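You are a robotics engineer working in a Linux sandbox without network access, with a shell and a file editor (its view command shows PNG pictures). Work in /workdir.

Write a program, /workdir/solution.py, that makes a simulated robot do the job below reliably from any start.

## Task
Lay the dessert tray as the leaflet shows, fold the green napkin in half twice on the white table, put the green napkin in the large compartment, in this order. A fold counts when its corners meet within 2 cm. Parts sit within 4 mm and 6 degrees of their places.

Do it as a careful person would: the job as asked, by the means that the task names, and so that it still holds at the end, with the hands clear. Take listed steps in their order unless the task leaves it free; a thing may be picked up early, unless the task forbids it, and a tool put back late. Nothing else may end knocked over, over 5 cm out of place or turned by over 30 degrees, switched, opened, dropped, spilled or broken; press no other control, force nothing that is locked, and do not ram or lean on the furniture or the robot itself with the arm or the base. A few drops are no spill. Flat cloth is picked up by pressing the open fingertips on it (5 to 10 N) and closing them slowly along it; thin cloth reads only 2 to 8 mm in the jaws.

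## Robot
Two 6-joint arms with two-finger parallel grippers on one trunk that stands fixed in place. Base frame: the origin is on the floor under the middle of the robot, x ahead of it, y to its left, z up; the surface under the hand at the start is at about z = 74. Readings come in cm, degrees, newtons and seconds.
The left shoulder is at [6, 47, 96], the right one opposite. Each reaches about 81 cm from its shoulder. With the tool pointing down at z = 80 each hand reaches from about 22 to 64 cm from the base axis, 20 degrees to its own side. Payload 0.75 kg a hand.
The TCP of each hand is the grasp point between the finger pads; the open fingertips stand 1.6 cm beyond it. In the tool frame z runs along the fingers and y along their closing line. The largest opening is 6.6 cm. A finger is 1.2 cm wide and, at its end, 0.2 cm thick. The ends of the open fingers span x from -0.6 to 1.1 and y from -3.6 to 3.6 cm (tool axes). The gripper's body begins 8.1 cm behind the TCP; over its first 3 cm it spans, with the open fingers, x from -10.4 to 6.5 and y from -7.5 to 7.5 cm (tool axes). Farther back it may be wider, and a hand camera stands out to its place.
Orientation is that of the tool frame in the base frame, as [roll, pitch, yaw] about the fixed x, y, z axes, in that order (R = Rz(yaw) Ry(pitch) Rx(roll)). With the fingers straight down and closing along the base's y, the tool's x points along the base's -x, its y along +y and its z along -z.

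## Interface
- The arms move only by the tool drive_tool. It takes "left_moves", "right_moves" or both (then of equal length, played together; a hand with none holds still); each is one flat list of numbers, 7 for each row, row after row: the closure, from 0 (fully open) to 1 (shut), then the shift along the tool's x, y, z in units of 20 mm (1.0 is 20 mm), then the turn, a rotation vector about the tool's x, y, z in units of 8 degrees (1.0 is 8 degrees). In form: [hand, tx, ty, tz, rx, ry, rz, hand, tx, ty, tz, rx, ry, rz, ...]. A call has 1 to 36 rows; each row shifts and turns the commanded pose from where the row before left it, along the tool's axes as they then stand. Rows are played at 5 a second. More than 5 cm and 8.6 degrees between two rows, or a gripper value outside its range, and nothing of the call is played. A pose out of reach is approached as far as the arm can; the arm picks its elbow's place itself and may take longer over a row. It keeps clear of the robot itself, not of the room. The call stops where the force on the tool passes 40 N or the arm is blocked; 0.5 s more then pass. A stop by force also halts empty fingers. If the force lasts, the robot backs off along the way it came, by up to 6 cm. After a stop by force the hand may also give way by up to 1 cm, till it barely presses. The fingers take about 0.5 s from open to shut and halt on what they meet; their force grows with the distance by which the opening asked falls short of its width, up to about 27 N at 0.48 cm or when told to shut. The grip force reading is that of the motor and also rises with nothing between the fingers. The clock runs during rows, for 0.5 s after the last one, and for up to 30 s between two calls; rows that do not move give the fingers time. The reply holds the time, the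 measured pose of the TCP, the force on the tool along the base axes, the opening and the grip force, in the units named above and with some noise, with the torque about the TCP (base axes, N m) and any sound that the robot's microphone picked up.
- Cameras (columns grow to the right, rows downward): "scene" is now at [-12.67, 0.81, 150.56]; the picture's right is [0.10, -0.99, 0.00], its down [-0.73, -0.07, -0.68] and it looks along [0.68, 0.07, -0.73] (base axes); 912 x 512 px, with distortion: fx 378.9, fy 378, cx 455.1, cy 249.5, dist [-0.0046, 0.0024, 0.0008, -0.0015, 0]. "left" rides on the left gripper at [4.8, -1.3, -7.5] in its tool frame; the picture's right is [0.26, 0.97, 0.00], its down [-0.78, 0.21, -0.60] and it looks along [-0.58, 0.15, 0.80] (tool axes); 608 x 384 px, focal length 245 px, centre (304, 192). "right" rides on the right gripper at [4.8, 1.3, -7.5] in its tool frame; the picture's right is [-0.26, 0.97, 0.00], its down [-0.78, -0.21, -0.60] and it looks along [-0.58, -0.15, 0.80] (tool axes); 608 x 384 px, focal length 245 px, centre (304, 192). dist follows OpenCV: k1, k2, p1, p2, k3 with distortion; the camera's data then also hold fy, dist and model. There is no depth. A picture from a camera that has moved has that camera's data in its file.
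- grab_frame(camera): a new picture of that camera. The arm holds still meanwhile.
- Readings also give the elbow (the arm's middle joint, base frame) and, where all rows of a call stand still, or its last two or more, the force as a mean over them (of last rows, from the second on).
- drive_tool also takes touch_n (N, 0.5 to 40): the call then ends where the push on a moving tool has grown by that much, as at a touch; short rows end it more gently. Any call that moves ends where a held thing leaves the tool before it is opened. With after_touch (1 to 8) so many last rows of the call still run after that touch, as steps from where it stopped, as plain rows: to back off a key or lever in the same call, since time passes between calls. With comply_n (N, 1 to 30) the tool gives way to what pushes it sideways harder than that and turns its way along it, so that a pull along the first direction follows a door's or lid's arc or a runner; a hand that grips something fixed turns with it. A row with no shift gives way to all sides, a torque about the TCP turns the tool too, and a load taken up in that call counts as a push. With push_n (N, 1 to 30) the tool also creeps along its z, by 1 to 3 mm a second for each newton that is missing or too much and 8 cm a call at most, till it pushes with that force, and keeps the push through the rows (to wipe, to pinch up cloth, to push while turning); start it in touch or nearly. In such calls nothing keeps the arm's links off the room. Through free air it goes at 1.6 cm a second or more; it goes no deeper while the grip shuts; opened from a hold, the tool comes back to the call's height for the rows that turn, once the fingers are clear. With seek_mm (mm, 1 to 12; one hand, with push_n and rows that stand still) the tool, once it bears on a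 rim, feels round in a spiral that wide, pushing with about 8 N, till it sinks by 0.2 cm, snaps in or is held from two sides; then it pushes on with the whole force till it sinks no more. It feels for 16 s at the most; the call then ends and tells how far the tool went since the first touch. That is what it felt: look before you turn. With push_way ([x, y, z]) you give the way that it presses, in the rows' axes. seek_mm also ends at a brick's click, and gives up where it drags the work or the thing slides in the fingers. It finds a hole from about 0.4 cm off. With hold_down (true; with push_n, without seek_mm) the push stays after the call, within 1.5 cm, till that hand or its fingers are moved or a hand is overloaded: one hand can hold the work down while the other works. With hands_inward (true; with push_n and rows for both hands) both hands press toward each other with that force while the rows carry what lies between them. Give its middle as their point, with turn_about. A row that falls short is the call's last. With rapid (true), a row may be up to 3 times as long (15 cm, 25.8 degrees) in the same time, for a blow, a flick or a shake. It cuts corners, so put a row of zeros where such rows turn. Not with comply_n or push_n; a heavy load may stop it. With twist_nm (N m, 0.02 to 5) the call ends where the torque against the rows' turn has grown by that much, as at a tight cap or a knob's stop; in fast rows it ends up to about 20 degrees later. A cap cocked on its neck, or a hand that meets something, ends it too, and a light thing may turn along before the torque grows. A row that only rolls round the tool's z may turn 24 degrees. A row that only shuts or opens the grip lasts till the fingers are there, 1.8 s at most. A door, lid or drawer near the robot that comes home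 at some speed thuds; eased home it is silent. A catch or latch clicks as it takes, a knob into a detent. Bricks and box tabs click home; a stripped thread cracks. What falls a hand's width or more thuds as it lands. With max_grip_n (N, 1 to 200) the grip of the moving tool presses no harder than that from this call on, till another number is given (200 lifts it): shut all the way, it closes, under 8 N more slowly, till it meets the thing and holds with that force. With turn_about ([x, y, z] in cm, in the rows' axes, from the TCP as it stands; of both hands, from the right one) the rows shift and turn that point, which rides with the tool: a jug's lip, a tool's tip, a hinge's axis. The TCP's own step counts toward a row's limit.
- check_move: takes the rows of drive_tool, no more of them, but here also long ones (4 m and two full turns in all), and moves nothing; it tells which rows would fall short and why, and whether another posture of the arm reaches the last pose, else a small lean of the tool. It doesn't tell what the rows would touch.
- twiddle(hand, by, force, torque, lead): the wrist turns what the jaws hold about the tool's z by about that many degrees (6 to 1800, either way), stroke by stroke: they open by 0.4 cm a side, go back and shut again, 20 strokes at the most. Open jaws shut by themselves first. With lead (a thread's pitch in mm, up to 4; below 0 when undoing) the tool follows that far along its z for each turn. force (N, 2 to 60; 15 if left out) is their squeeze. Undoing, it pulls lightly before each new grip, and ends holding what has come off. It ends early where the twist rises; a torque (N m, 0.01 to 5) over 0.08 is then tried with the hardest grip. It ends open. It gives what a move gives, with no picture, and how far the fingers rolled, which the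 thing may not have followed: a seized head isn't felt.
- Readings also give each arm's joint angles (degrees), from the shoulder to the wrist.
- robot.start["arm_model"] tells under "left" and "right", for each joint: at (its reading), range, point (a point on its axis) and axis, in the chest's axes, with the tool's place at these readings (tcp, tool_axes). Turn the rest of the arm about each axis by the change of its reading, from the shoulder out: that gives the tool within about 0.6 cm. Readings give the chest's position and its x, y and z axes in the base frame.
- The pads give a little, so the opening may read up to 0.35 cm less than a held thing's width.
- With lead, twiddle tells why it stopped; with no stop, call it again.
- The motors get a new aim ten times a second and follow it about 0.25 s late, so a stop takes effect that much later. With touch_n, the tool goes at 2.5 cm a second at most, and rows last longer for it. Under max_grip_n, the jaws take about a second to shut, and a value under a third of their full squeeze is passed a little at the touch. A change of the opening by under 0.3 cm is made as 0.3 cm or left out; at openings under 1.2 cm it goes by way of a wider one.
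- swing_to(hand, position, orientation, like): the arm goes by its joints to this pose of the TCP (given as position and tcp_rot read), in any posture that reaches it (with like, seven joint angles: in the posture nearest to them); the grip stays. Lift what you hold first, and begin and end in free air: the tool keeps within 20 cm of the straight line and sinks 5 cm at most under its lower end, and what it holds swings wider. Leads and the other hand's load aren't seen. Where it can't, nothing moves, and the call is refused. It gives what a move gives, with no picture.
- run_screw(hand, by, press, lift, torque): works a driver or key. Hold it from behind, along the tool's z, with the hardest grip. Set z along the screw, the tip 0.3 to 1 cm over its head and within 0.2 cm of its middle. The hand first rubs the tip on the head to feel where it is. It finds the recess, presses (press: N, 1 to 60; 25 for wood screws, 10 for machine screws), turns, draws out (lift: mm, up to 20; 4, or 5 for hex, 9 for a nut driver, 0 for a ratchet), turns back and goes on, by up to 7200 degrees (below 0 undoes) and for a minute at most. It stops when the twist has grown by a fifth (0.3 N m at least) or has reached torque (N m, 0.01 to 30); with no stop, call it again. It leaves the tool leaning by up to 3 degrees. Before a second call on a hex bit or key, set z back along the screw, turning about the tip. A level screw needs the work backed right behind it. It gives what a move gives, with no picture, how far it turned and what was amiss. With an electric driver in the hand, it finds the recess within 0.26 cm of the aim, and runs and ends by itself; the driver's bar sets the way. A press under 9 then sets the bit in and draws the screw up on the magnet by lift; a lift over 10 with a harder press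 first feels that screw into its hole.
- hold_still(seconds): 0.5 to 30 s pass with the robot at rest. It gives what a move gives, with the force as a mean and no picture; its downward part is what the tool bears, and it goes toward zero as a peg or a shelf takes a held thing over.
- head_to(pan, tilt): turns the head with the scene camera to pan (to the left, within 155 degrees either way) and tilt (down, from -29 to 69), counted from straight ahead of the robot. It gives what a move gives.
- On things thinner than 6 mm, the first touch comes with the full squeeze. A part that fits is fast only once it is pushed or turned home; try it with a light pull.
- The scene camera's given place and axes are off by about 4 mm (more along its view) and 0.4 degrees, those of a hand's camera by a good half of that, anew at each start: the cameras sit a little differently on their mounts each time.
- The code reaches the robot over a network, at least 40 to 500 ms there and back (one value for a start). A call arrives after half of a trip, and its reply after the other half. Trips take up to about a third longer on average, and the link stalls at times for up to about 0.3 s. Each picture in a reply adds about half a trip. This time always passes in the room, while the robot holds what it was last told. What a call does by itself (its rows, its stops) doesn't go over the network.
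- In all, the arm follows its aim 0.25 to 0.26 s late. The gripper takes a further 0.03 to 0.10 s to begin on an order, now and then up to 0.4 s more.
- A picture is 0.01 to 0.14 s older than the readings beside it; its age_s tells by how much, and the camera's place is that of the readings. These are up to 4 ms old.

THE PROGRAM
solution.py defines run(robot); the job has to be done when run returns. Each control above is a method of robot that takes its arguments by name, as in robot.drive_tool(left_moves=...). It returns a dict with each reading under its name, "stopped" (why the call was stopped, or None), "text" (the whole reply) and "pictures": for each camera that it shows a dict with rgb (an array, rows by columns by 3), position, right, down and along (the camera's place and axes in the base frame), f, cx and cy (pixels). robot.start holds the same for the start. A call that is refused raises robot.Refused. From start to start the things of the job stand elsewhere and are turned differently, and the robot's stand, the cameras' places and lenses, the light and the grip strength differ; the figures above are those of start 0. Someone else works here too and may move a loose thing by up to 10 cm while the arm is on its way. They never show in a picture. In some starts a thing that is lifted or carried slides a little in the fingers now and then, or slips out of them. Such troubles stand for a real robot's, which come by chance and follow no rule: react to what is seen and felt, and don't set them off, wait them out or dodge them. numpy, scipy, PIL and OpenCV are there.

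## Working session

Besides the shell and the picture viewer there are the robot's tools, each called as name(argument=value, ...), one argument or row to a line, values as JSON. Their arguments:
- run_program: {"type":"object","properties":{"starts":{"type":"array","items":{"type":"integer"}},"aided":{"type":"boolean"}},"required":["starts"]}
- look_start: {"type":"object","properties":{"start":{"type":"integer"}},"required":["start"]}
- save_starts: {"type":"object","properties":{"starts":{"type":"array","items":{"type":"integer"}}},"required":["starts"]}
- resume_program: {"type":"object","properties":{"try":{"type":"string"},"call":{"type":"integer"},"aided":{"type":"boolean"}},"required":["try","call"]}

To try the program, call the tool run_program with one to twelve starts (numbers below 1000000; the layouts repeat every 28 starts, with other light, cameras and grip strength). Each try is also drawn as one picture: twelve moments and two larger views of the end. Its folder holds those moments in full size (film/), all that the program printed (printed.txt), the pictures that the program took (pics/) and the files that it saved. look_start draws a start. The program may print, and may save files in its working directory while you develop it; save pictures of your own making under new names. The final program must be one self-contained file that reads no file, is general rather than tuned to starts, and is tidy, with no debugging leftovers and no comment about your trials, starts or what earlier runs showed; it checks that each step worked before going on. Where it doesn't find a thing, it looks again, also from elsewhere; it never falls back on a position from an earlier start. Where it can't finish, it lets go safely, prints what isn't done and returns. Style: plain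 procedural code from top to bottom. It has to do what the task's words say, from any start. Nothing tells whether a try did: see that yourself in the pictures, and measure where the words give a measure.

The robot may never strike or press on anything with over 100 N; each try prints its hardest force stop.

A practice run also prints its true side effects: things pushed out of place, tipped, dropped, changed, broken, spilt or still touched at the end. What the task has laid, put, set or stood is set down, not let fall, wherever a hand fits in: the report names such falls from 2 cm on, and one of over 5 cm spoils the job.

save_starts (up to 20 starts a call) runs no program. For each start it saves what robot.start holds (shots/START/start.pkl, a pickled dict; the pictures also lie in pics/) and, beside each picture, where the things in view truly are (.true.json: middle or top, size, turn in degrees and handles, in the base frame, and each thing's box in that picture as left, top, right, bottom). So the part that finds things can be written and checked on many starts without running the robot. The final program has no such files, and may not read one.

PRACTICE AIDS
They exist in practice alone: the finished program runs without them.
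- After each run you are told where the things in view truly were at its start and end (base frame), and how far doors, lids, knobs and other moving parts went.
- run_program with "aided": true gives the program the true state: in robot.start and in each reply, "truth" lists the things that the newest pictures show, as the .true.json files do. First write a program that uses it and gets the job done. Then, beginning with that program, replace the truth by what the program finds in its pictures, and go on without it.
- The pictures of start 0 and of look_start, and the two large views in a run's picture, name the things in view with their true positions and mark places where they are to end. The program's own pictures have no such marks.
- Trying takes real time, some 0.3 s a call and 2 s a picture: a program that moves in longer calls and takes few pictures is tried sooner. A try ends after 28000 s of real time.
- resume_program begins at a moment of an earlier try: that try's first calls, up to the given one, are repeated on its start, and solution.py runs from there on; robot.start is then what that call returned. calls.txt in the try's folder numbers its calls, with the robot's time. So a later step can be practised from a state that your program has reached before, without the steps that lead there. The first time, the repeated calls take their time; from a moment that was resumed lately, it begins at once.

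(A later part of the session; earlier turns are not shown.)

```bash
cd /workdir; ls runs | tail -15; wc -l dev/p*.py; cat dev/p6_fold.py
```

```text
062_start6
062_start7
062_start8
063_start0
063_start10
063_start11
063_start12
063_start13
063_start17
063_start2
063_start23
063_start27
063_start4
063_start5
063_start7
   267 dev/p1_arm.py
   263 dev/p2_see.py
   341 dev/p3_parts.py
   614 dev/p4_lay.py
   386 dev/p5_cloth.py
   448 dev/p6_fold.py
    13 dev/pv.py
  2332 total
# ---------------------------------------------------------------- folding the napkin

BORDER = 0.6                                    # a pale stripe runs along two of the napkin's edges
# How the first fold is laid down: share of the way still to go, height, roll of the hands.
LAYING = [(1, 17, 8), (0.96, 15, 12), (0.8, 13.9, 20), (0.59, 13.1, 28), (0.43, 11.8, 36), (0.26, 9, 40), (0.09, 5, 40),
          (0, 1.5, 40)]
# How the left end is swung over: slant of the hinge, angle round it, distance from the middle, roll of the hand.
SWING = [(45, 45, 15, 25), (42, 90, 15, 0), (32, 120, 15, 0), (22, 135, 15, 0), (12, 147, 15, 0), (4, 160, 15, 15),
         (0, 172, 15.2, 30), (-0.5, 180, 15.3, 35)]


def ridge_poses(hand, stops):
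    """The poses with which a hand takes its end of a ridge through stops (middle, way, length, roll), or None."""
    poses, former, inward = [], None, -90 * SIDE[hand]
    for middle, along, span, wish in stops:
        options = []
        for lean, roll in itertools.product(range(-16, 49, 8), range(-50, 51, 10) if poses else [0]):
            F = rot_z(along - 90) @ rot_y(-roll)
            R = F @ tool_axes(inward, lean)
            p = middle + SIDE[hand] * span / 2 * F[:, 1] - R @ TIPS + 0.47 * abs(np.sin(np.radians(lean))) * UP
            spare, body = ease(hand, p, R), p + HAND_BODY @ R.T
            if spare > 0 and (body[:, 2] > on_map(S["relief"], body) + 0.5).all():
                cost = (lean / 40) ** 2 + ((roll - wish) / 25) ** 2 + 4 * np.exp(-spare / 8)
                options.append((cost + (((lean - former) / 20) ** 2 if poses else 0), lean, (p, R)))
        if not options:
            return None
        _, former, pose = min(options, key=lambda option: option[0])
        poses.append(pose)
    return poses


def stripe_offset(pic, place, along, reach):
    """How far beyond that place, seen from the robot, a stripe runs across; NaN if there is no cloth."""
    line = (stripe(pic, green_map(pic), place, along, reach) - place) @ rot_z(along - 90)[:2, :2]
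    offsets = line[abs(line[:, 1]) < 1.0, 0]
    return np.median(offsets) if len(offsets) else np.nan


def pale_side(pics, cloth, way):
    """1 if the napkin's edge that faces this way has the pale border, -1 if the opposite one has, 0 if neither shows."""
    votes, ring, steps = [0.0], outline(cloth), np.arange(-1.5, 2.5, 0.05)
    for side in (1, -1):
        out = side * rot_z(way)[:2, 0]
        edge = ring[(abs(unit(np.roll(ring, 4, 0) - np.roll(ring, -4, 0)) @ out) < 0.35) & ((ring - ring.mean(0)) @ out > 0)]
        rays = edge[:, None] + steps[:, None] * out
        for pic in pics:
            pixels = project(pic, np.dstack([rays, np.full(rays.shape[:2], TABLE + 0.2)]))
            red, green = sample(pic["rgb"][..., 0], pixels), sample(pic["green"], pixels) > 0.2
            clear = ~sample(pic["fingers"], pixels, 1).any(1) & green[:, :5].all(1) & ~green[:, -20:].any(1)
            ends = len(steps) - green[clear, ::-1].argmax(1)
            if len(ends) > 5:                   # an edge that is tucked under shows no border either
                shade = np.median([ray[end + 8] / ray[end + 15] for ray, end in zip(red[clear], ends)])
                note("shade", way, side, pic["camera"], len(ends), shade)
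                votes.append(side * np.clip(0.86 - shade, -0.03 - 0.01 * side, 0.1))
    return np.sign(sum(votes))


def pinched_evenly(hand, along):
    """Tells whether the stripes on both sides of the pinch are equally far from it."""
    L.tag='pinched'
    pic, tips, out = look(hand), fingertips(hand)[:2], rot_z(along - 90)[:2, 0]
    L.tag=''
    both = [stripe_offset(pic, tips + 6 * side * out, along, 2.75) for side in (1, -1)]
    note("EVEN", hand, np.array(both) + [6, -6], "w", width(hand))
    return abs(sum(both)) < 1.4 and abs(both[0]) < 2


def pinch_stripe(poses, spots, along, pics):
    """Pinch up both ends of the middle stripe, each again if need be; tells whether both are held squarely."""
    out = rot_z(along - 90)[:, 0]
    for _ in range(3):
        offsets = {hand: stripe_offset(pic, spots[hand], along, 3.5) for hand, pic in pics.items()}
        note("OFFSETS", offsets)
        if np.isnan(sum(offsets.values())):
            break
        pinches = {hand: (poses[hand][0] + (offsets[hand] - 0.15) * out, poses[hand][1]) for hand in pics}
        press_on(pinches, exact=True)
        if set_jaws(pinches, 0, 4):
            set_jaws(pinches, 0)
        move({hand: [(p + UP, R)] for hand, (p, R) in pinches.items()}, rest=1)
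        amiss = {hand: pinches[hand] for hand in pinches if not (holds_cloth(hand) and pinched_evenly(hand, along))}
        if not amiss:
            return holds_cloth(*SIDE)
        for hand in amiss:
            if holds_cloth(hand):               # opened on the table, the fingers smooth the pinch out again
                press_on({hand: amiss[hand]})
        set_jaws(amiss, PINCH, 2)
        move({hand: [(p + 4.5 * UP - R[:, 2], R)] for hand, (p, R) in amiss.items()}, step=1.5, rest=1)
        L.tag='above'
        pics = {hand: look(hand) for hand in amiss}
        L.tag=''
    let_go(*SIDE)
    return False


def fold_once(cloth, line):
    """Lift the napkin by its middle stripe till the halves hang together, and lay them down on their side.

    Both hands keep hold of the fold, which ends nearest to the robot. Tells whether that went well.
    """
    spots = {hand: line[abs(norm(line - line[end]) - 1.5).argmin()] for hand, end in (("left", -1), ("right", 0))}
    middle, chord = (spots["left"] + spots["right"]) / 2, spots["left"] - spots["right"]
    along, end = heading(chord), np.array([max(36.5, S["edge"] + 5), max(12, S["lane"] + SPAN / 2)])
    stops = [(at(middle, TABLE), along, norm(chord), 0),
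             (at(0.8 * middle + 0.2 * (end + [19, 0]), TABLE + 13), 0.8 * along + 18, SPAN, 0)]
    stops += [(at(end + [share * min(23, S["far"] - end[0]), 0], TABLE + z), 90, SPAN, roll) for share, z, roll in LAYING]
    poses = {hand: ridge_poses(hand, stops) for hand in SIDE}
    note("FOLD", middle, norm(chord), along, S["far"], S["lane"], [bool(p) for p in poses.values()])
    pics = all(poses.values()) and hover({hand: poses[hand][0] for hand in SIDE}, cloth)
    if not pics:
        return False
    S["border"] = BORDER * pale_side(pics.values(), cloth, along)
    note("BORDER", S["border"], true_border())
    if not pinch_stripe({hand: poses[hand][0] for hand in SIDE}, spots, along, pics):
        return False
    lift(SIDE, 1.5)
    for leg, rest in ((slice(1, 3), 5), (slice(3, None), 1)):
        if holds_cloth(*SIDE):
            move({hand: poses[hand][leg] for hand in SIDE}, step=1.5, rest=rest)
    snapshot('strip', 'left', 'right', 'scene')
    return holds_cloth(*SIDE) and strip_is_even()


def strip_is_even():
    """Tells whether the open edges of the folded napkin lie straight, a quarter's length beyond the top stripe."""
    pic, cloth = find_napkin()
    middle = (fingertips("left") + fingertips("right"))[:2] / 2
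    line = stripe(pic, cloth, middle + [6, 0], 90, 3.0) - middle
    line = line[abs(line[:, 1]) < 11]
    if len(line) < 100:
        return False
    ys = np.linspace(-14.5, 14.5, 15)
    ends = np.array([CELL * np.flatnonzero(on_map(cloth, middle + [0, y] + np.outer(np.arange(90), [CELL, 0]))).max(initial=0)
                     for y in ys])
    slope, level_with = np.polyfit(line[:, 1], line[:, 0], 1)
    beyond, S["skew"] = ends - level_with - slope * ys, -np.degrees(slope)
    note("STRIP", ends[[0, 7, -1]], beyond.round(1))
    return 6.6 < beyond.min() and beyond.max() < 10.0 and abs(ends[0] - ends[-1]) < 2.0


def swing_pose(middle, slant, angle, distance, roll):
    hinge = rot_z(slant) @ rot_x(angle) @ rot_z(-slant)
    tips = at(middle, TABLE) + distance * hinge @ rot_z(80)[:, 0]
    tips[2] = max(tips[2], TABLE + 1.2)
    for lag in range(0, 90, 5):                 # the wrist cannot roll quite as far as the cloth turns
        R = rot_y(-roll) @ tool_axes(heading(-hinge[:, 1]) + lag, 10 * (angle > 45), bearing("left", tips))
        if -120 < inverse("left", tips - R @ TIPS, R)[5] < 163:
            break
    return tips - R @ TIPS, R


def slip_off(hand, away):
    """Open the hand a little and draw it back off the fold."""
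    set_jaws([hand], 2.0, 2)
    p, R = tcp(hand)
    move({hand: [(p - 5 * R[:, 2] - unit(at(R[:, 2], 0)), R), (p - 6 * R[:, 2] + away, R)]}, step=2.0)


def cross_stripe(pic, cloth, middle, y):
    """How far to the left of this y, counted from the middle, a stripe reaches the open edges; NaN if it is hidden."""
    line = stripe(pic, cloth, middle + [SIZE / 4, y], 0, 3.0) - middle
    line = line[line[:, 0] > 5]
    return np.polyval(np.polyfit(*line.T, 1), 14.5) - y if len(line) > 30 else np.nan


def fold_again():
    """Let go of the folded napkin's right end, and swing its left end over till the stripes lie on each other.

    Tells whether they do; if not, the left hand keeps hold.
    """
    middle, skew = (fingertips("left") + fingertips("right"))[:2] / 2 - [2.2, 0], S["skew"]
    slip_off("right", [0, -22, 12])
    pic, cloth = find_napkin()
    stripes = [cross_stripe(pic, cloth, middle, k * SIZE / 4) for k in (-1, 0, 1)]
    note("GOAL", skew, np.array(stripes), true_corners())
    if not np.ptp(stripes) < 1.5:
        return False
    shift, first = np.array([-0.65, S["border"] + 2 * (np.mean(stripes) - 0.1 - 0.2 * skew)]), 0
    for swing in range(3):
        move({"left": [swing_pose(middle + shift * [min(k / 4, 1), min(k, 1)], *np.add(SWING[k], [skew, 0, 0, 0]))
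                       for k in [*range(len(SWING) - 2, first, -1)] * bool(first) + [*range(first, len(SWING))]]}, step=1.5)
        short = cross_stripe(*find_napkin(), middle, -SIZE / 4) - stripes[0] - S["border"]
        note("SWUNG", shift, "short", short, true_corners())
        if short < -0.9:                        # gone too far: the crease only rolls back when it is opened wide
            shift, first = shift + [0, min(-short, 1.5)], 1
        elif short > 0.9:
            shift, first = shift + [0.2, 0.25 - 0.6 * short], 3
        else:
            break
    if not (holds_cloth("left") and abs(short) < 1.3):
        snapshot('square', 'left')
        return False
    slip_off("left", [0, 0, 8])
    snapshot('square', 'left')
    return True


def close_up(cloth, inward, z):
    """A hand's picture of the napkin's corner, taken from outside it; inward is the way from there to the middle."""
    ahead = rot_z(inward)[:2, 0]
    corner = outline(cloth)[(outline(cloth) @ ahead).argmin()]
    views = []
    for hand, turn, height in itertools.product(SIDE, (0, -20, 20, -40, 40), (5.5, 8, 11)):
        cost, pose = hand_pose(hand, at(corner - 4 * rot_z(inward + turn)[:2, 0], z + height), inward + turn, False, OPENING)
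        views.append((cost + abs(turn) / 10 + height / 2, hand, pose))
    _, hand, pose = min(views, key=lambda view: view[0])
    S["closure"][hand] = 0.0
    travel({hand: within_reach(hand, *pose)})
    L.tag='close %d %.1f' % (inward, z)
    pic = look(hand)
    L.tag=''
    return pic


def corners_meet(cloth, inward, z):
    close_up(cloth, inward, z)
    return True


def shake_out():
    """Give up a crooked fold; if the left hand still has it, the napkin is trailed from there."""
    S["twist"]["left"] = -45
    if holds_cloth(*SIDE):
        slip_off("right", [0, -22, 12])
    if not (holds_cloth("left") and trail()):
        let_go(*SIDE)


def is_folded(cloth, size):
    """Tells whether the napkin still has the outline of a square of that size."""
    _, sides, _, fullness = square_of(cloth)
    note("SQUARE", *square_of(cloth))
    return 14 < sides.min() and sides.max() < min(size + 1.6, 19.8) and fullness > 0.8


# ---------------------------------------------------------------- putting the napkin on the tray

LOWER_TIP = TIPS + [0, 3.47, 0]                 # of the open hand that lies on its side
BITE = 3.0                                      # how far that fingertip slides under the napkin
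RAISED = 4.5                                    # height of the fingers that takes the front corners over the rim
TRAILING = 11.0                                 # drawn by its edge, the napkin pivots this far behind the fingers


def side_pose(place, toward, slope, point=TIPS):
    """The cost and the pose of the right hand on its side, its fingers pointing about that way at about that slope."""
    options = []
    for steeper, lag, tilt in itertools.product(range(0, 50, 5), range(-45, 31, 5), (0, 10, 20)):
        R = rot_y(-tilt) @ rot_z(toward + lag) @ rot_y(slope + steeper - 90) @ tool_axes(90)
        p = place - R @ point
        body, spare = p + HAND_BODY @ R.T, min(ease("right", p, R), 100 - inverse("right", p, R)[5])
        blocked = spare < 0 or (body[:, 2] < on_map(S["relief"], body) + 1).any()
        cost = (steeper / 15) ** 2 + (lag / 15) ** 2 + (tilt / 8) ** 2 + 4 * np.exp(-spare / 8)
        options.append((cost + 1000 * blocked, (p, R)))
    return min(options, key=lambda option: option[0])


def green_share(pic, places):
    """The share of these places on the table, as far as the picture shows them, that the napkin covers."""
    pixels = project(pic, places + 0.3 * UP)
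    shown = sample(pic["fingers"], pixels, 1) == 0
    return np.sum((sample(pic["green"], pixels) > 0.1) & shown, -1) / np.maximum(shown.sum(-1), 1)


def scoop(edge, yaw, p, R):
    """Slide one finger under the folded napkin's near edge and lift it; tells whether all the layers are held."""
    inward, aside = rot_z(yaw).T[:2]
    S["closure"]["right"] = 0.0
    travel({"right": side_pose(edge + 10 * UP, yaw + 8, 70)[1]})
    if move({"right": [(p - 1.2 * inward + 2.5 * UP, R)]}, step=2.0, rest=1):
        S["steeper"] += 4
        return False
    depths = np.arange(-2.5, 4, 0.1)
    grid = edge + depths[:, None, None] * inward + np.linspace(-3, 1, 9)[:, None] * aside
    L.tag='gathered'
    covered = green_share(look("right"), grid) > 0.5
    L.tag=''
    note("edge at", depths[covered.argmax()], covered.mean())
    if covered[:5].any() or covered[-15:].mean() < 0.7:
        return False
    p = p + (depths[covered.argmax()] - 0.2) * inward
    move({"right": [(p - 1.2 * inward + 0.8 * UP, R), (p - 1.2 * inward - 0.3 * UP, R)]}, step=0.6, rest=1)
    note("low", S["reply"]["right_force"], tcp("right")[0] - p)
    move({"right": [(p - 0.6 * inward - 0.35 * UP, R), (p + BITE * inward - 0.3 * UP, R)]}, step=0.4)
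    set_jaws(["right"], 0, 5)
    move({"right": [(at(fingertips("right") + inward, TABLE + 7) - R @ TIPS, R)]}, step=1.2, rest=1)
    L.tag='gathered'
    under = at(fingertips("right"), TABLE) - 1.8 * inward + np.linspace(-6.5, -4, 11)[:, None] * aside
    left_lying = green_share(look("right"), under)
    L.tag=''
    note("GATHER w", width("right"), "left lying", left_lying)
    if holds_cloth("right") and left_lying < 0.85:
        return True
    move({"right": [(at(p + BITE * inward + R @ LOWER_TIP, TABLE + 1.4) - R @ TIPS, R)]}, step=1.2)
    slip_off("right", [0, 0, 8])
    return False


def tow(yaw):
    """Draw the napkin round and into the large compartment, with its front lifted over the rim."""
    pivot = fingertips("right")[:2] + (TRAILING - 2.5) * rot_z(yaw)[:2, 0]
    entry = rot_z(270 + np.clip(wrap(S["tray"][2], 90), -8, 10))[:2, 0]
    start, end = pivot - [0, 2.3], from_tray(COMPARTMENT)[:2] - 7.3 * entry - [1.5, 0]
    bend, length = end - 0.4 * norm(end - start) * entry, norm(end - start)
    first = heading(bend - start) % 360
    stops = [(pivot + t * (start - pivot), 180 + yaw + t * (first - 180 - yaw), 2.0) for t in np.linspace(0, 1, 8)]
    for t in np.linspace(0, 1, int(length / 2))[1:]:
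        a, b = start + t * (bend - start), bend + t * (end - bend)
        stops.append((a + t * (b - a), heading(b - a), np.interp((1 - t) * length, (0, 2, 8, 19, 24), (2.4, 3.5, RAISED, RAISED, 2))))
    plans = [side_pose(at(place + (TRAILING - 0.55 * (z - 2)) * rot_z(ahead)[:2, 0], TABLE + z), ahead + 183,
                       min(62 + 10 * k, 85)) for k, (place, ahead, z) in enumerate(stops)]
    note("TOW", pivot, end, first, np.array([plan[0] for plan in plans]).round(1))
    for leg in (plans[:8], plans[8:-10], plans[-10:]):
        if holds_cloth("right"):
            move({"right": [pose for _, pose in leg]}, step=1.2, rest=1)
        snapshot('towed', 'right', 'scene')
    sweep_jaws(["right"], 3.6, at(1.8 * entry, 0.3), 3)
    p, R = tcp("right")
    move({"right": [(p + at(1.5 * entry, 1.5), R), (p + at(1.5 * entry, 7), R)]}, step=1.0)


def nudge(cloth, place, shift, turn=0.0):
    """Press on the folded napkin and slide and turn it as a whole; tells whether a hand got to it."""
    plans = []
    for hand, yaw, lean in itertools.product(SIDE, range(0, 360, 30), (0, 15, -15, 30, -30)):
        costs, poses = zip(*[hand_pose(hand, place + t * shift, yaw + t * turn, True, OPENING, [lean])
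                             for t in np.linspace(0, 1, 2 + int(abs(turn) / 20))])
        rolled = inverse(hand, *poses[-1])[5] - inverse(hand, *poses[0])[5]
        plans.append((max(costs) + abs(lean * turn) / 200 + 1000 * (abs(rolled) > 180), poses, hand))
    cost, poses, hand = min(plans, key=lambda plan: plan[0])
    note("NUDGE", cost, hand, place, shift, turn, heading(-poses[0][1][:, 0]))
    if cost >= 1000 or not hover({hand: poses[0]}, cloth, OPENING):
        return False
    press_on({hand: poses[0]})
    pressed = (tcp(hand)[0] - poses[0][0]) * UP
    move({hand: [(p + pressed, R) for p, R in poses[1:]]}, step=0.6, rest=1, spread=2)
    note("nudged f", S["reply"][hand + "_force"], fingertips(hand)[2])
    lift([hand], 4)
    return True


def stow():
    """Bring the folded napkin into the large compartment; tells whether it lies there with its corners together.

    It is first turned so that the round edge of the second fold, which wraps all the layers, faces the robot.
    """
    S["steeper"], yaw, folded_size, scoops = 0, -90, None, 0
    for _ in range(14):
        take_stock([])
        _, cloth = find_napkin()
        middle, sides, seen_yaw, _ = square_of(cloth)
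        yaw, folded_size = yaw + wrap(seen_yaw - yaw, 90), folded_size or sides.max()
        if on_tray(at(middle, 0)):
            _, cloth = find_napkin(TABLE + TRAY_FLOOR + 0.4)
            snapshot('stowed')
            points = in_tray(np.c_[MAP_XY[cloth], np.zeros(cloth.sum())])[:, :2] - COMPARTMENT[:2]
            note("INSIDE", points.min(0), points.max(0), yaw)
            if not is_folded(cloth, folded_size) or abs(points).max() < 10.6:
                return is_folded(cloth, folded_size) and corners_meet(cloth, yaw - 135, TABLE + TRAY_FLOOR)
            off = rot_z(S["tray"][2]) @ at((points.min(0) + points.max(0)) / 2, 0)
            nudge(cloth, from_tray(COMPARTMENT) + off - 3 * unit(off), -off)
            continue
        snapshot('ready')
        note("YAW", yaw)
        if not (is_folded(cloth, folded_size) and corners_meet(cloth, yaw - 135, TABLE)):
            return False
        slide_tray(S["berth"], 3.0)
        find_room()
        edge = at(middle, TABLE) + rot_z(yaw) @ [-sides[0] / 2, (0, 1.5, -1.5)[scoops % 3], 0]
        cost, pose = side_pose(edge, yaw + 8, np.interp(edge[0], (31, 37), (46, 34)) + S["steeper"], LOWER_TIP)
        note("SCOOP", cost, edge)
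        if cost > 6 or abs(yaw) > 20:
            turn = np.clip(-yaw, -78, 78)
            shift = np.clip([max(43, S["edge"] + 12), S["lane"] + 9] - middle, -5, 5) * (abs(turn) < 45)
            if nudge(cloth, at(middle + [-0.7, 0.7], TABLE), at(shift, 0), turn):
                yaw += 0.53 * turn              # the fingers may have slipped; the next look tells
        elif scoop(edge, yaw, *pose):
            tow(yaw)
            yaw = 90
        else:
            scoops += 1
    raise Unfinished("the folded napkin could not be brought into the large compartment")


def do_napkin():
    """Spread, fold and stow the napkin, beginning anew whenever a fold comes out crooked."""
    S.update({"time up": S["reply"]["t"] + PATIENCE, "tolerance": 0.8, "laid inward": False})
    find_room()
    for attempt in itertools.count():
        if not (fold_once(*spread_out(anew=attempt % 3 == 2)) and fold_again()):
            shake_out()
        elif stow():
            return


# ---------------------------------------------------------------- the job

def put_right(within):
    """Lay again whichever of the parts that no deep ring holds has left its place."""
    names = [CHERRY, LID, MACARON, SPOON]
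    for k, name in enumerate(names):
        if not still_sits(name, within):
            lay(name, names[k:])


def do_job():
    survey()
    home, names = S["tray"], list(PARTS)
    slide_tray(tray_for_laying())
    for k, name in enumerate(names):
        lay(name, names[k:])
    take_stock([])
    snapshot('laid')
    S["berth"] = tray_for_napkin(home)
    unturned = tray_pose(from_tray(COMPARTMENT, S["berth"]), home[2])
    slide_tray(unturned)
    slide_tray(S["berth"], 3.0)
    if norm(S["tray"] - home) > 2:
        put_right(0.3)
    set_jaws(SIDE, OPENING, max_grip_n=200)
    snapshot('laid')
    do_napkin()
    slide_tray(unturned, 8.0, 22)
    slide_tray(home, 3.5, 22)
    snapshot('laid')
    put_right(0.4)
    park(*SIDE)
    snapshot('laid')
    snapshot('stowed')


def give_up():
    """Set down whatever the hands hold, and take them clear."""
    for hand in SIDE:
        if S["closure"][hand] == 1:
            p, R = tcp(hand)
            move({hand: [(at(p, TABLE + TIP + 0.5), R)]}, step=0.4, touch_n=8)
            set_jaws([hand], min(width(hand) + 1.5, OPENING))
            lift([hand], 8)
    park(*SIDE)


def run(robot):
    begin(robot)
    try:
        do_job()
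    except (Unfinished, robot.Refused) as trouble:
        print("Not done:", trouble)
        give_up()
```

```bash
cd /workdir; for s in 17 13; do echo == $s; grep -nE "STRIP|SWUNG|## |YAW|SQUARE|SCOOP|NUDGE|press|nudged|GATHER|INSIDE|TRAY|STOP|Not done" runs/063_start$s/out.txt | tail -60 | cut -c1-220; done
```

```text
== 17
94:243 press left lean 0 f -35.3 [ 1.15 -1.73  4.62]
95:244 nudged f [10.9, -12.3, -1.3] 78.26
96:249 ## ready t 682.0 open 0.27 gap 3.4 K [48.6 -5.8 74.2] [[-1.9, -0.4, -0.1], [-0.5, -0.6, -0.1], [1.1, -0.1, 0.2], [1.2, 1.0, 0.0]] real 2172
97:249 YAW -96.01
98:249 SQUARE [41.28  2.59] [17.94 17.85] -6.01 0.83
99:251 TRAY [ 49.47 -27.18 -99.1 ] goal [  49.83  -27.5  -102.  ]
100:251 SCOOP 1219.26 [42.22 11.51 74.  ]
101:251 NUDGE 1.37 left [40.58  3.29 74.  ] [0. 0. 0.] 78.0 -0.0
103:  STOP 254 press_on>move>follow>drive stopped in row 7 (left hand): the force on the tool passed its limit at 40 N (the readings are from after the stop) (hand on the other arm); the comma
104:255 press left lean 0 f 32.9 [ 1.04 -1.71  4.16]
105:  STOP 256 nudge>move>follow>drive stopped in row 18 (left hand): the force on the tool passed its limit at 40 N (the readings are from after the stop) (hand on the other arm); the comm
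106:256 nudged f [4.6, -5.1, 3.9] 78.21
107:261 ## ready t 718.1 open 0.27 gap 3.4 K [48.6 -5.8 74.2] [[-1.9, -0.4, -0.1], [-0.5, -0.6, -0.1], [1.1, -0.1, 0.2], [1.2, 1.0, 0.0]] real 2232
108:261 YAW -96.01
109:261 SQUARE [41.27  2.65] [17.97 17.63] -6.01 0.84
110:263 TRAY [ 49.47 -27.18 -99.1 ] goal [  49.83  -27.5  -102.  ]
111:263 SCOOP 1219.26 [42.21 11.58 74.  ]
112:263 NUDGE 1.36 left [40.57  3.35 74.  ] [0. 0. 0.] 78.0 -0.0
114:  STOP 266 press_on>move>follow>drive stopped in row 7 (left hand): the force on the tool passed its limit at 40 N (the readings are from after the stop) (hand on the other arm); the comma
115:  STOP 267 press_on>move>follow>drive stopped in row 12 (left hand): the force on the tool passed its limit at 40 N (the readings are from after the stop) (hand on the other arm); the comm
116:269 press left lean 0 f 5.3 [ 1.13 -1.73  4.51]
117:270 nudged f [6.7, -8.4, -1.0] 78.06
118:275 ## ready t 758.5 open 0.27 gap 3.4 K [48.6 -5.8 74.2] [[-1.9, -0.4, -0.1], [-0.5, -0.6, -0.1], [1.1, -0.1, 0.2], [1.2, 1.0, 0.0]] real 2297
119:275 YAW -96.12
120:275 SQUARE [41.28  2.58] [17.97 17.84] -6.12 0.83
121:277 TRAY [ 49.47 -27.18 -99.1 ] goal [  49.83  -27.5  -102.  ]
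122:277 SCOOP 1219.26 [42.23 11.51 74.  ]
123:277 NUDGE 1.38 left [40.58  3.28 74.  ] [0. 0. 0.] 78.0 -0.0
125:  STOP 280 press_on>move>follow>drive stopped in row 6 (left hand): the force on the tool passed its limit at 40 N (the readings are from after the stop) (hand on the other arm); the comma
126:281 press left lean 0 f 26.0 [ 0.43 -1.96  3.82]
127:282 nudged f [8.8, -10.5, 0.4] 75.0
128:287 ## ready t 796.0 open 0.27 gap 3.4 K [48.6 -5.8 74.2] [[-1.9, -0.4, -0.1], [-0.5, -0.6, -0.1], [1.1, -0.1, 0.2], [1.2, 1.0, 0.0]] real 2355
129:287 YAW -94.4
130:287 SQUARE [41.32  2.65] [18.33 17.3 ] -4.4 0.84
131:289 TRAY [ 49.47 -27.18 -99.1 ] goal [  49.83  -27.5  -102.  ]
132:289 SCOOP 1219.26 [42.02 11.79 74.  ]
133:289 NUDGE 1.37 left [40.62  3.35 74.  ] [0. 0. 0.] 78.0 -0.0
135:  STOP 292 press_on>move>follow>drive stopped in row 7 (left hand): the force on the tool passed its limit at 40 N (the readings are from after the stop) (hand on the other arm); the comma
136:  STOP 293 press_on>move>follow>drive stopped in row 13 (left hand): the force on the tool passed its limit at 40 N (the readings are from after the stop) (hand on the other arm); the comm
137:294 press left lean 0 f 5.5 [ 0.81 -1.99  4.3 ]
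138:295 nudged f [6.4, -6.5, -3.0] 78.19
139:300 ## ready t 834.7 open 0.27 gap 3.4 K [48.6 -5.8 74.2] [[-1.9, -0.4, -0.1], [-0.5, -0.6, -0.1], [1.1, -0.1, 0.2], [1.2, 1.0, 0.0]] real 2416
140:300 YAW -94.09
141:300 SQUARE [41.32  2.65] [18.4  17.22] -4.09 0.84
142:302 TRAY [ 49.47 -27.18 -99.1 ] goal [  49.83  -27.5  -102.  ]
143:302 SCOOP 1219.26 [41.98 11.82 74.  ]
144:302 NUDGE 1.37 left [40.62  3.35 74.  ] [0. 0. 0.] 78.0 -0.0
146:  STOP 305 press_on>move>follow>drive stopped in row 7 (left hand): the force on the tool passed its limit at 40 N (the readings are from after the stop) (hand on the other arm); the comma
147:  STOP 306 press_on>move>follow>drive stopped in row 13 (left hand): the force on the tool passed its limit at 40 N (the readings are from after the stop) (hand on the other arm); the comm
148:308 press left lean 0 f 4.6 [ 0.85 -1.95  4.11]
149:309 nudged f [-2.5, 4.0, -2.8] 77.8
150:314 ## ready t 875.3 open 0.27 gap 3.4 K [48.6 -5.8 74.2] [[-1.9, -0.4, -0.1], [-0.5, -0.6, -0.1], [1.1, -0.1, 0.2], [1.2, 1.0, 0.0]] real 2481
151:314 YAW -93.81
152:314 SQUARE [41.31  2.65] [18.46 17.18] -3.81 0.84
153:316 TRAY [ 49.47 -27.18 -99.1 ] goal [  49.83  -27.5  -102.  ]
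154:316 SCOOP 1219.26 [41.92 11.86 74.  ]
155:316 NUDGE 1.36 left [40.61  3.35 74.  ] [0. 0. 0.] 78.0 -0.0
157:  STOP 320 press_on>move>follow>drive stopped in row 4 (left hand): the force on the tool passed its limit at 40 N (the readings are from after the stop) (hand on the other arm); the comma
158:322 press left lean 0 f -31.2 [ 0.86 -1.5   4.67]
159:323 nudged f [2.0, -0.3, -3.5] 78.15
== 13
2:  STOP 30 quick_start>move>follow>drive stopped in row 17 (right hand): the force on the tool passed its limit at 40 N (the readings are from after the stop); the commanded pose is now the m
4:40 TRAY [ 60.54 -31.76 -87.01] goal [ 48.6  -31.76 -87.01]
7:53 TRAY [ 60.54 -31.76 -87.01] goal [ 48.6  -31.76 -87.01]
10:66 TRAY [ 60.54 -31.76 -87.01] goal [ 48.6  -31.76 -87.01]
13:80 TRAY [ 60.54 -31.76 -87.01] goal [ 48.6  -31.76 -87.01]
16:94 TRAY [ 60.54 -31.76 -87.01] goal [ 48.6  -31.76 -87.01]
19:109 TRAY [ 60.54 -31.76 -87.01] goal [ 48.6  -31.76 -87.01]
22:123 TRAY [ 60.54 -31.76 -87.01] goal [ 48.6  -31.76 -87.01]
```

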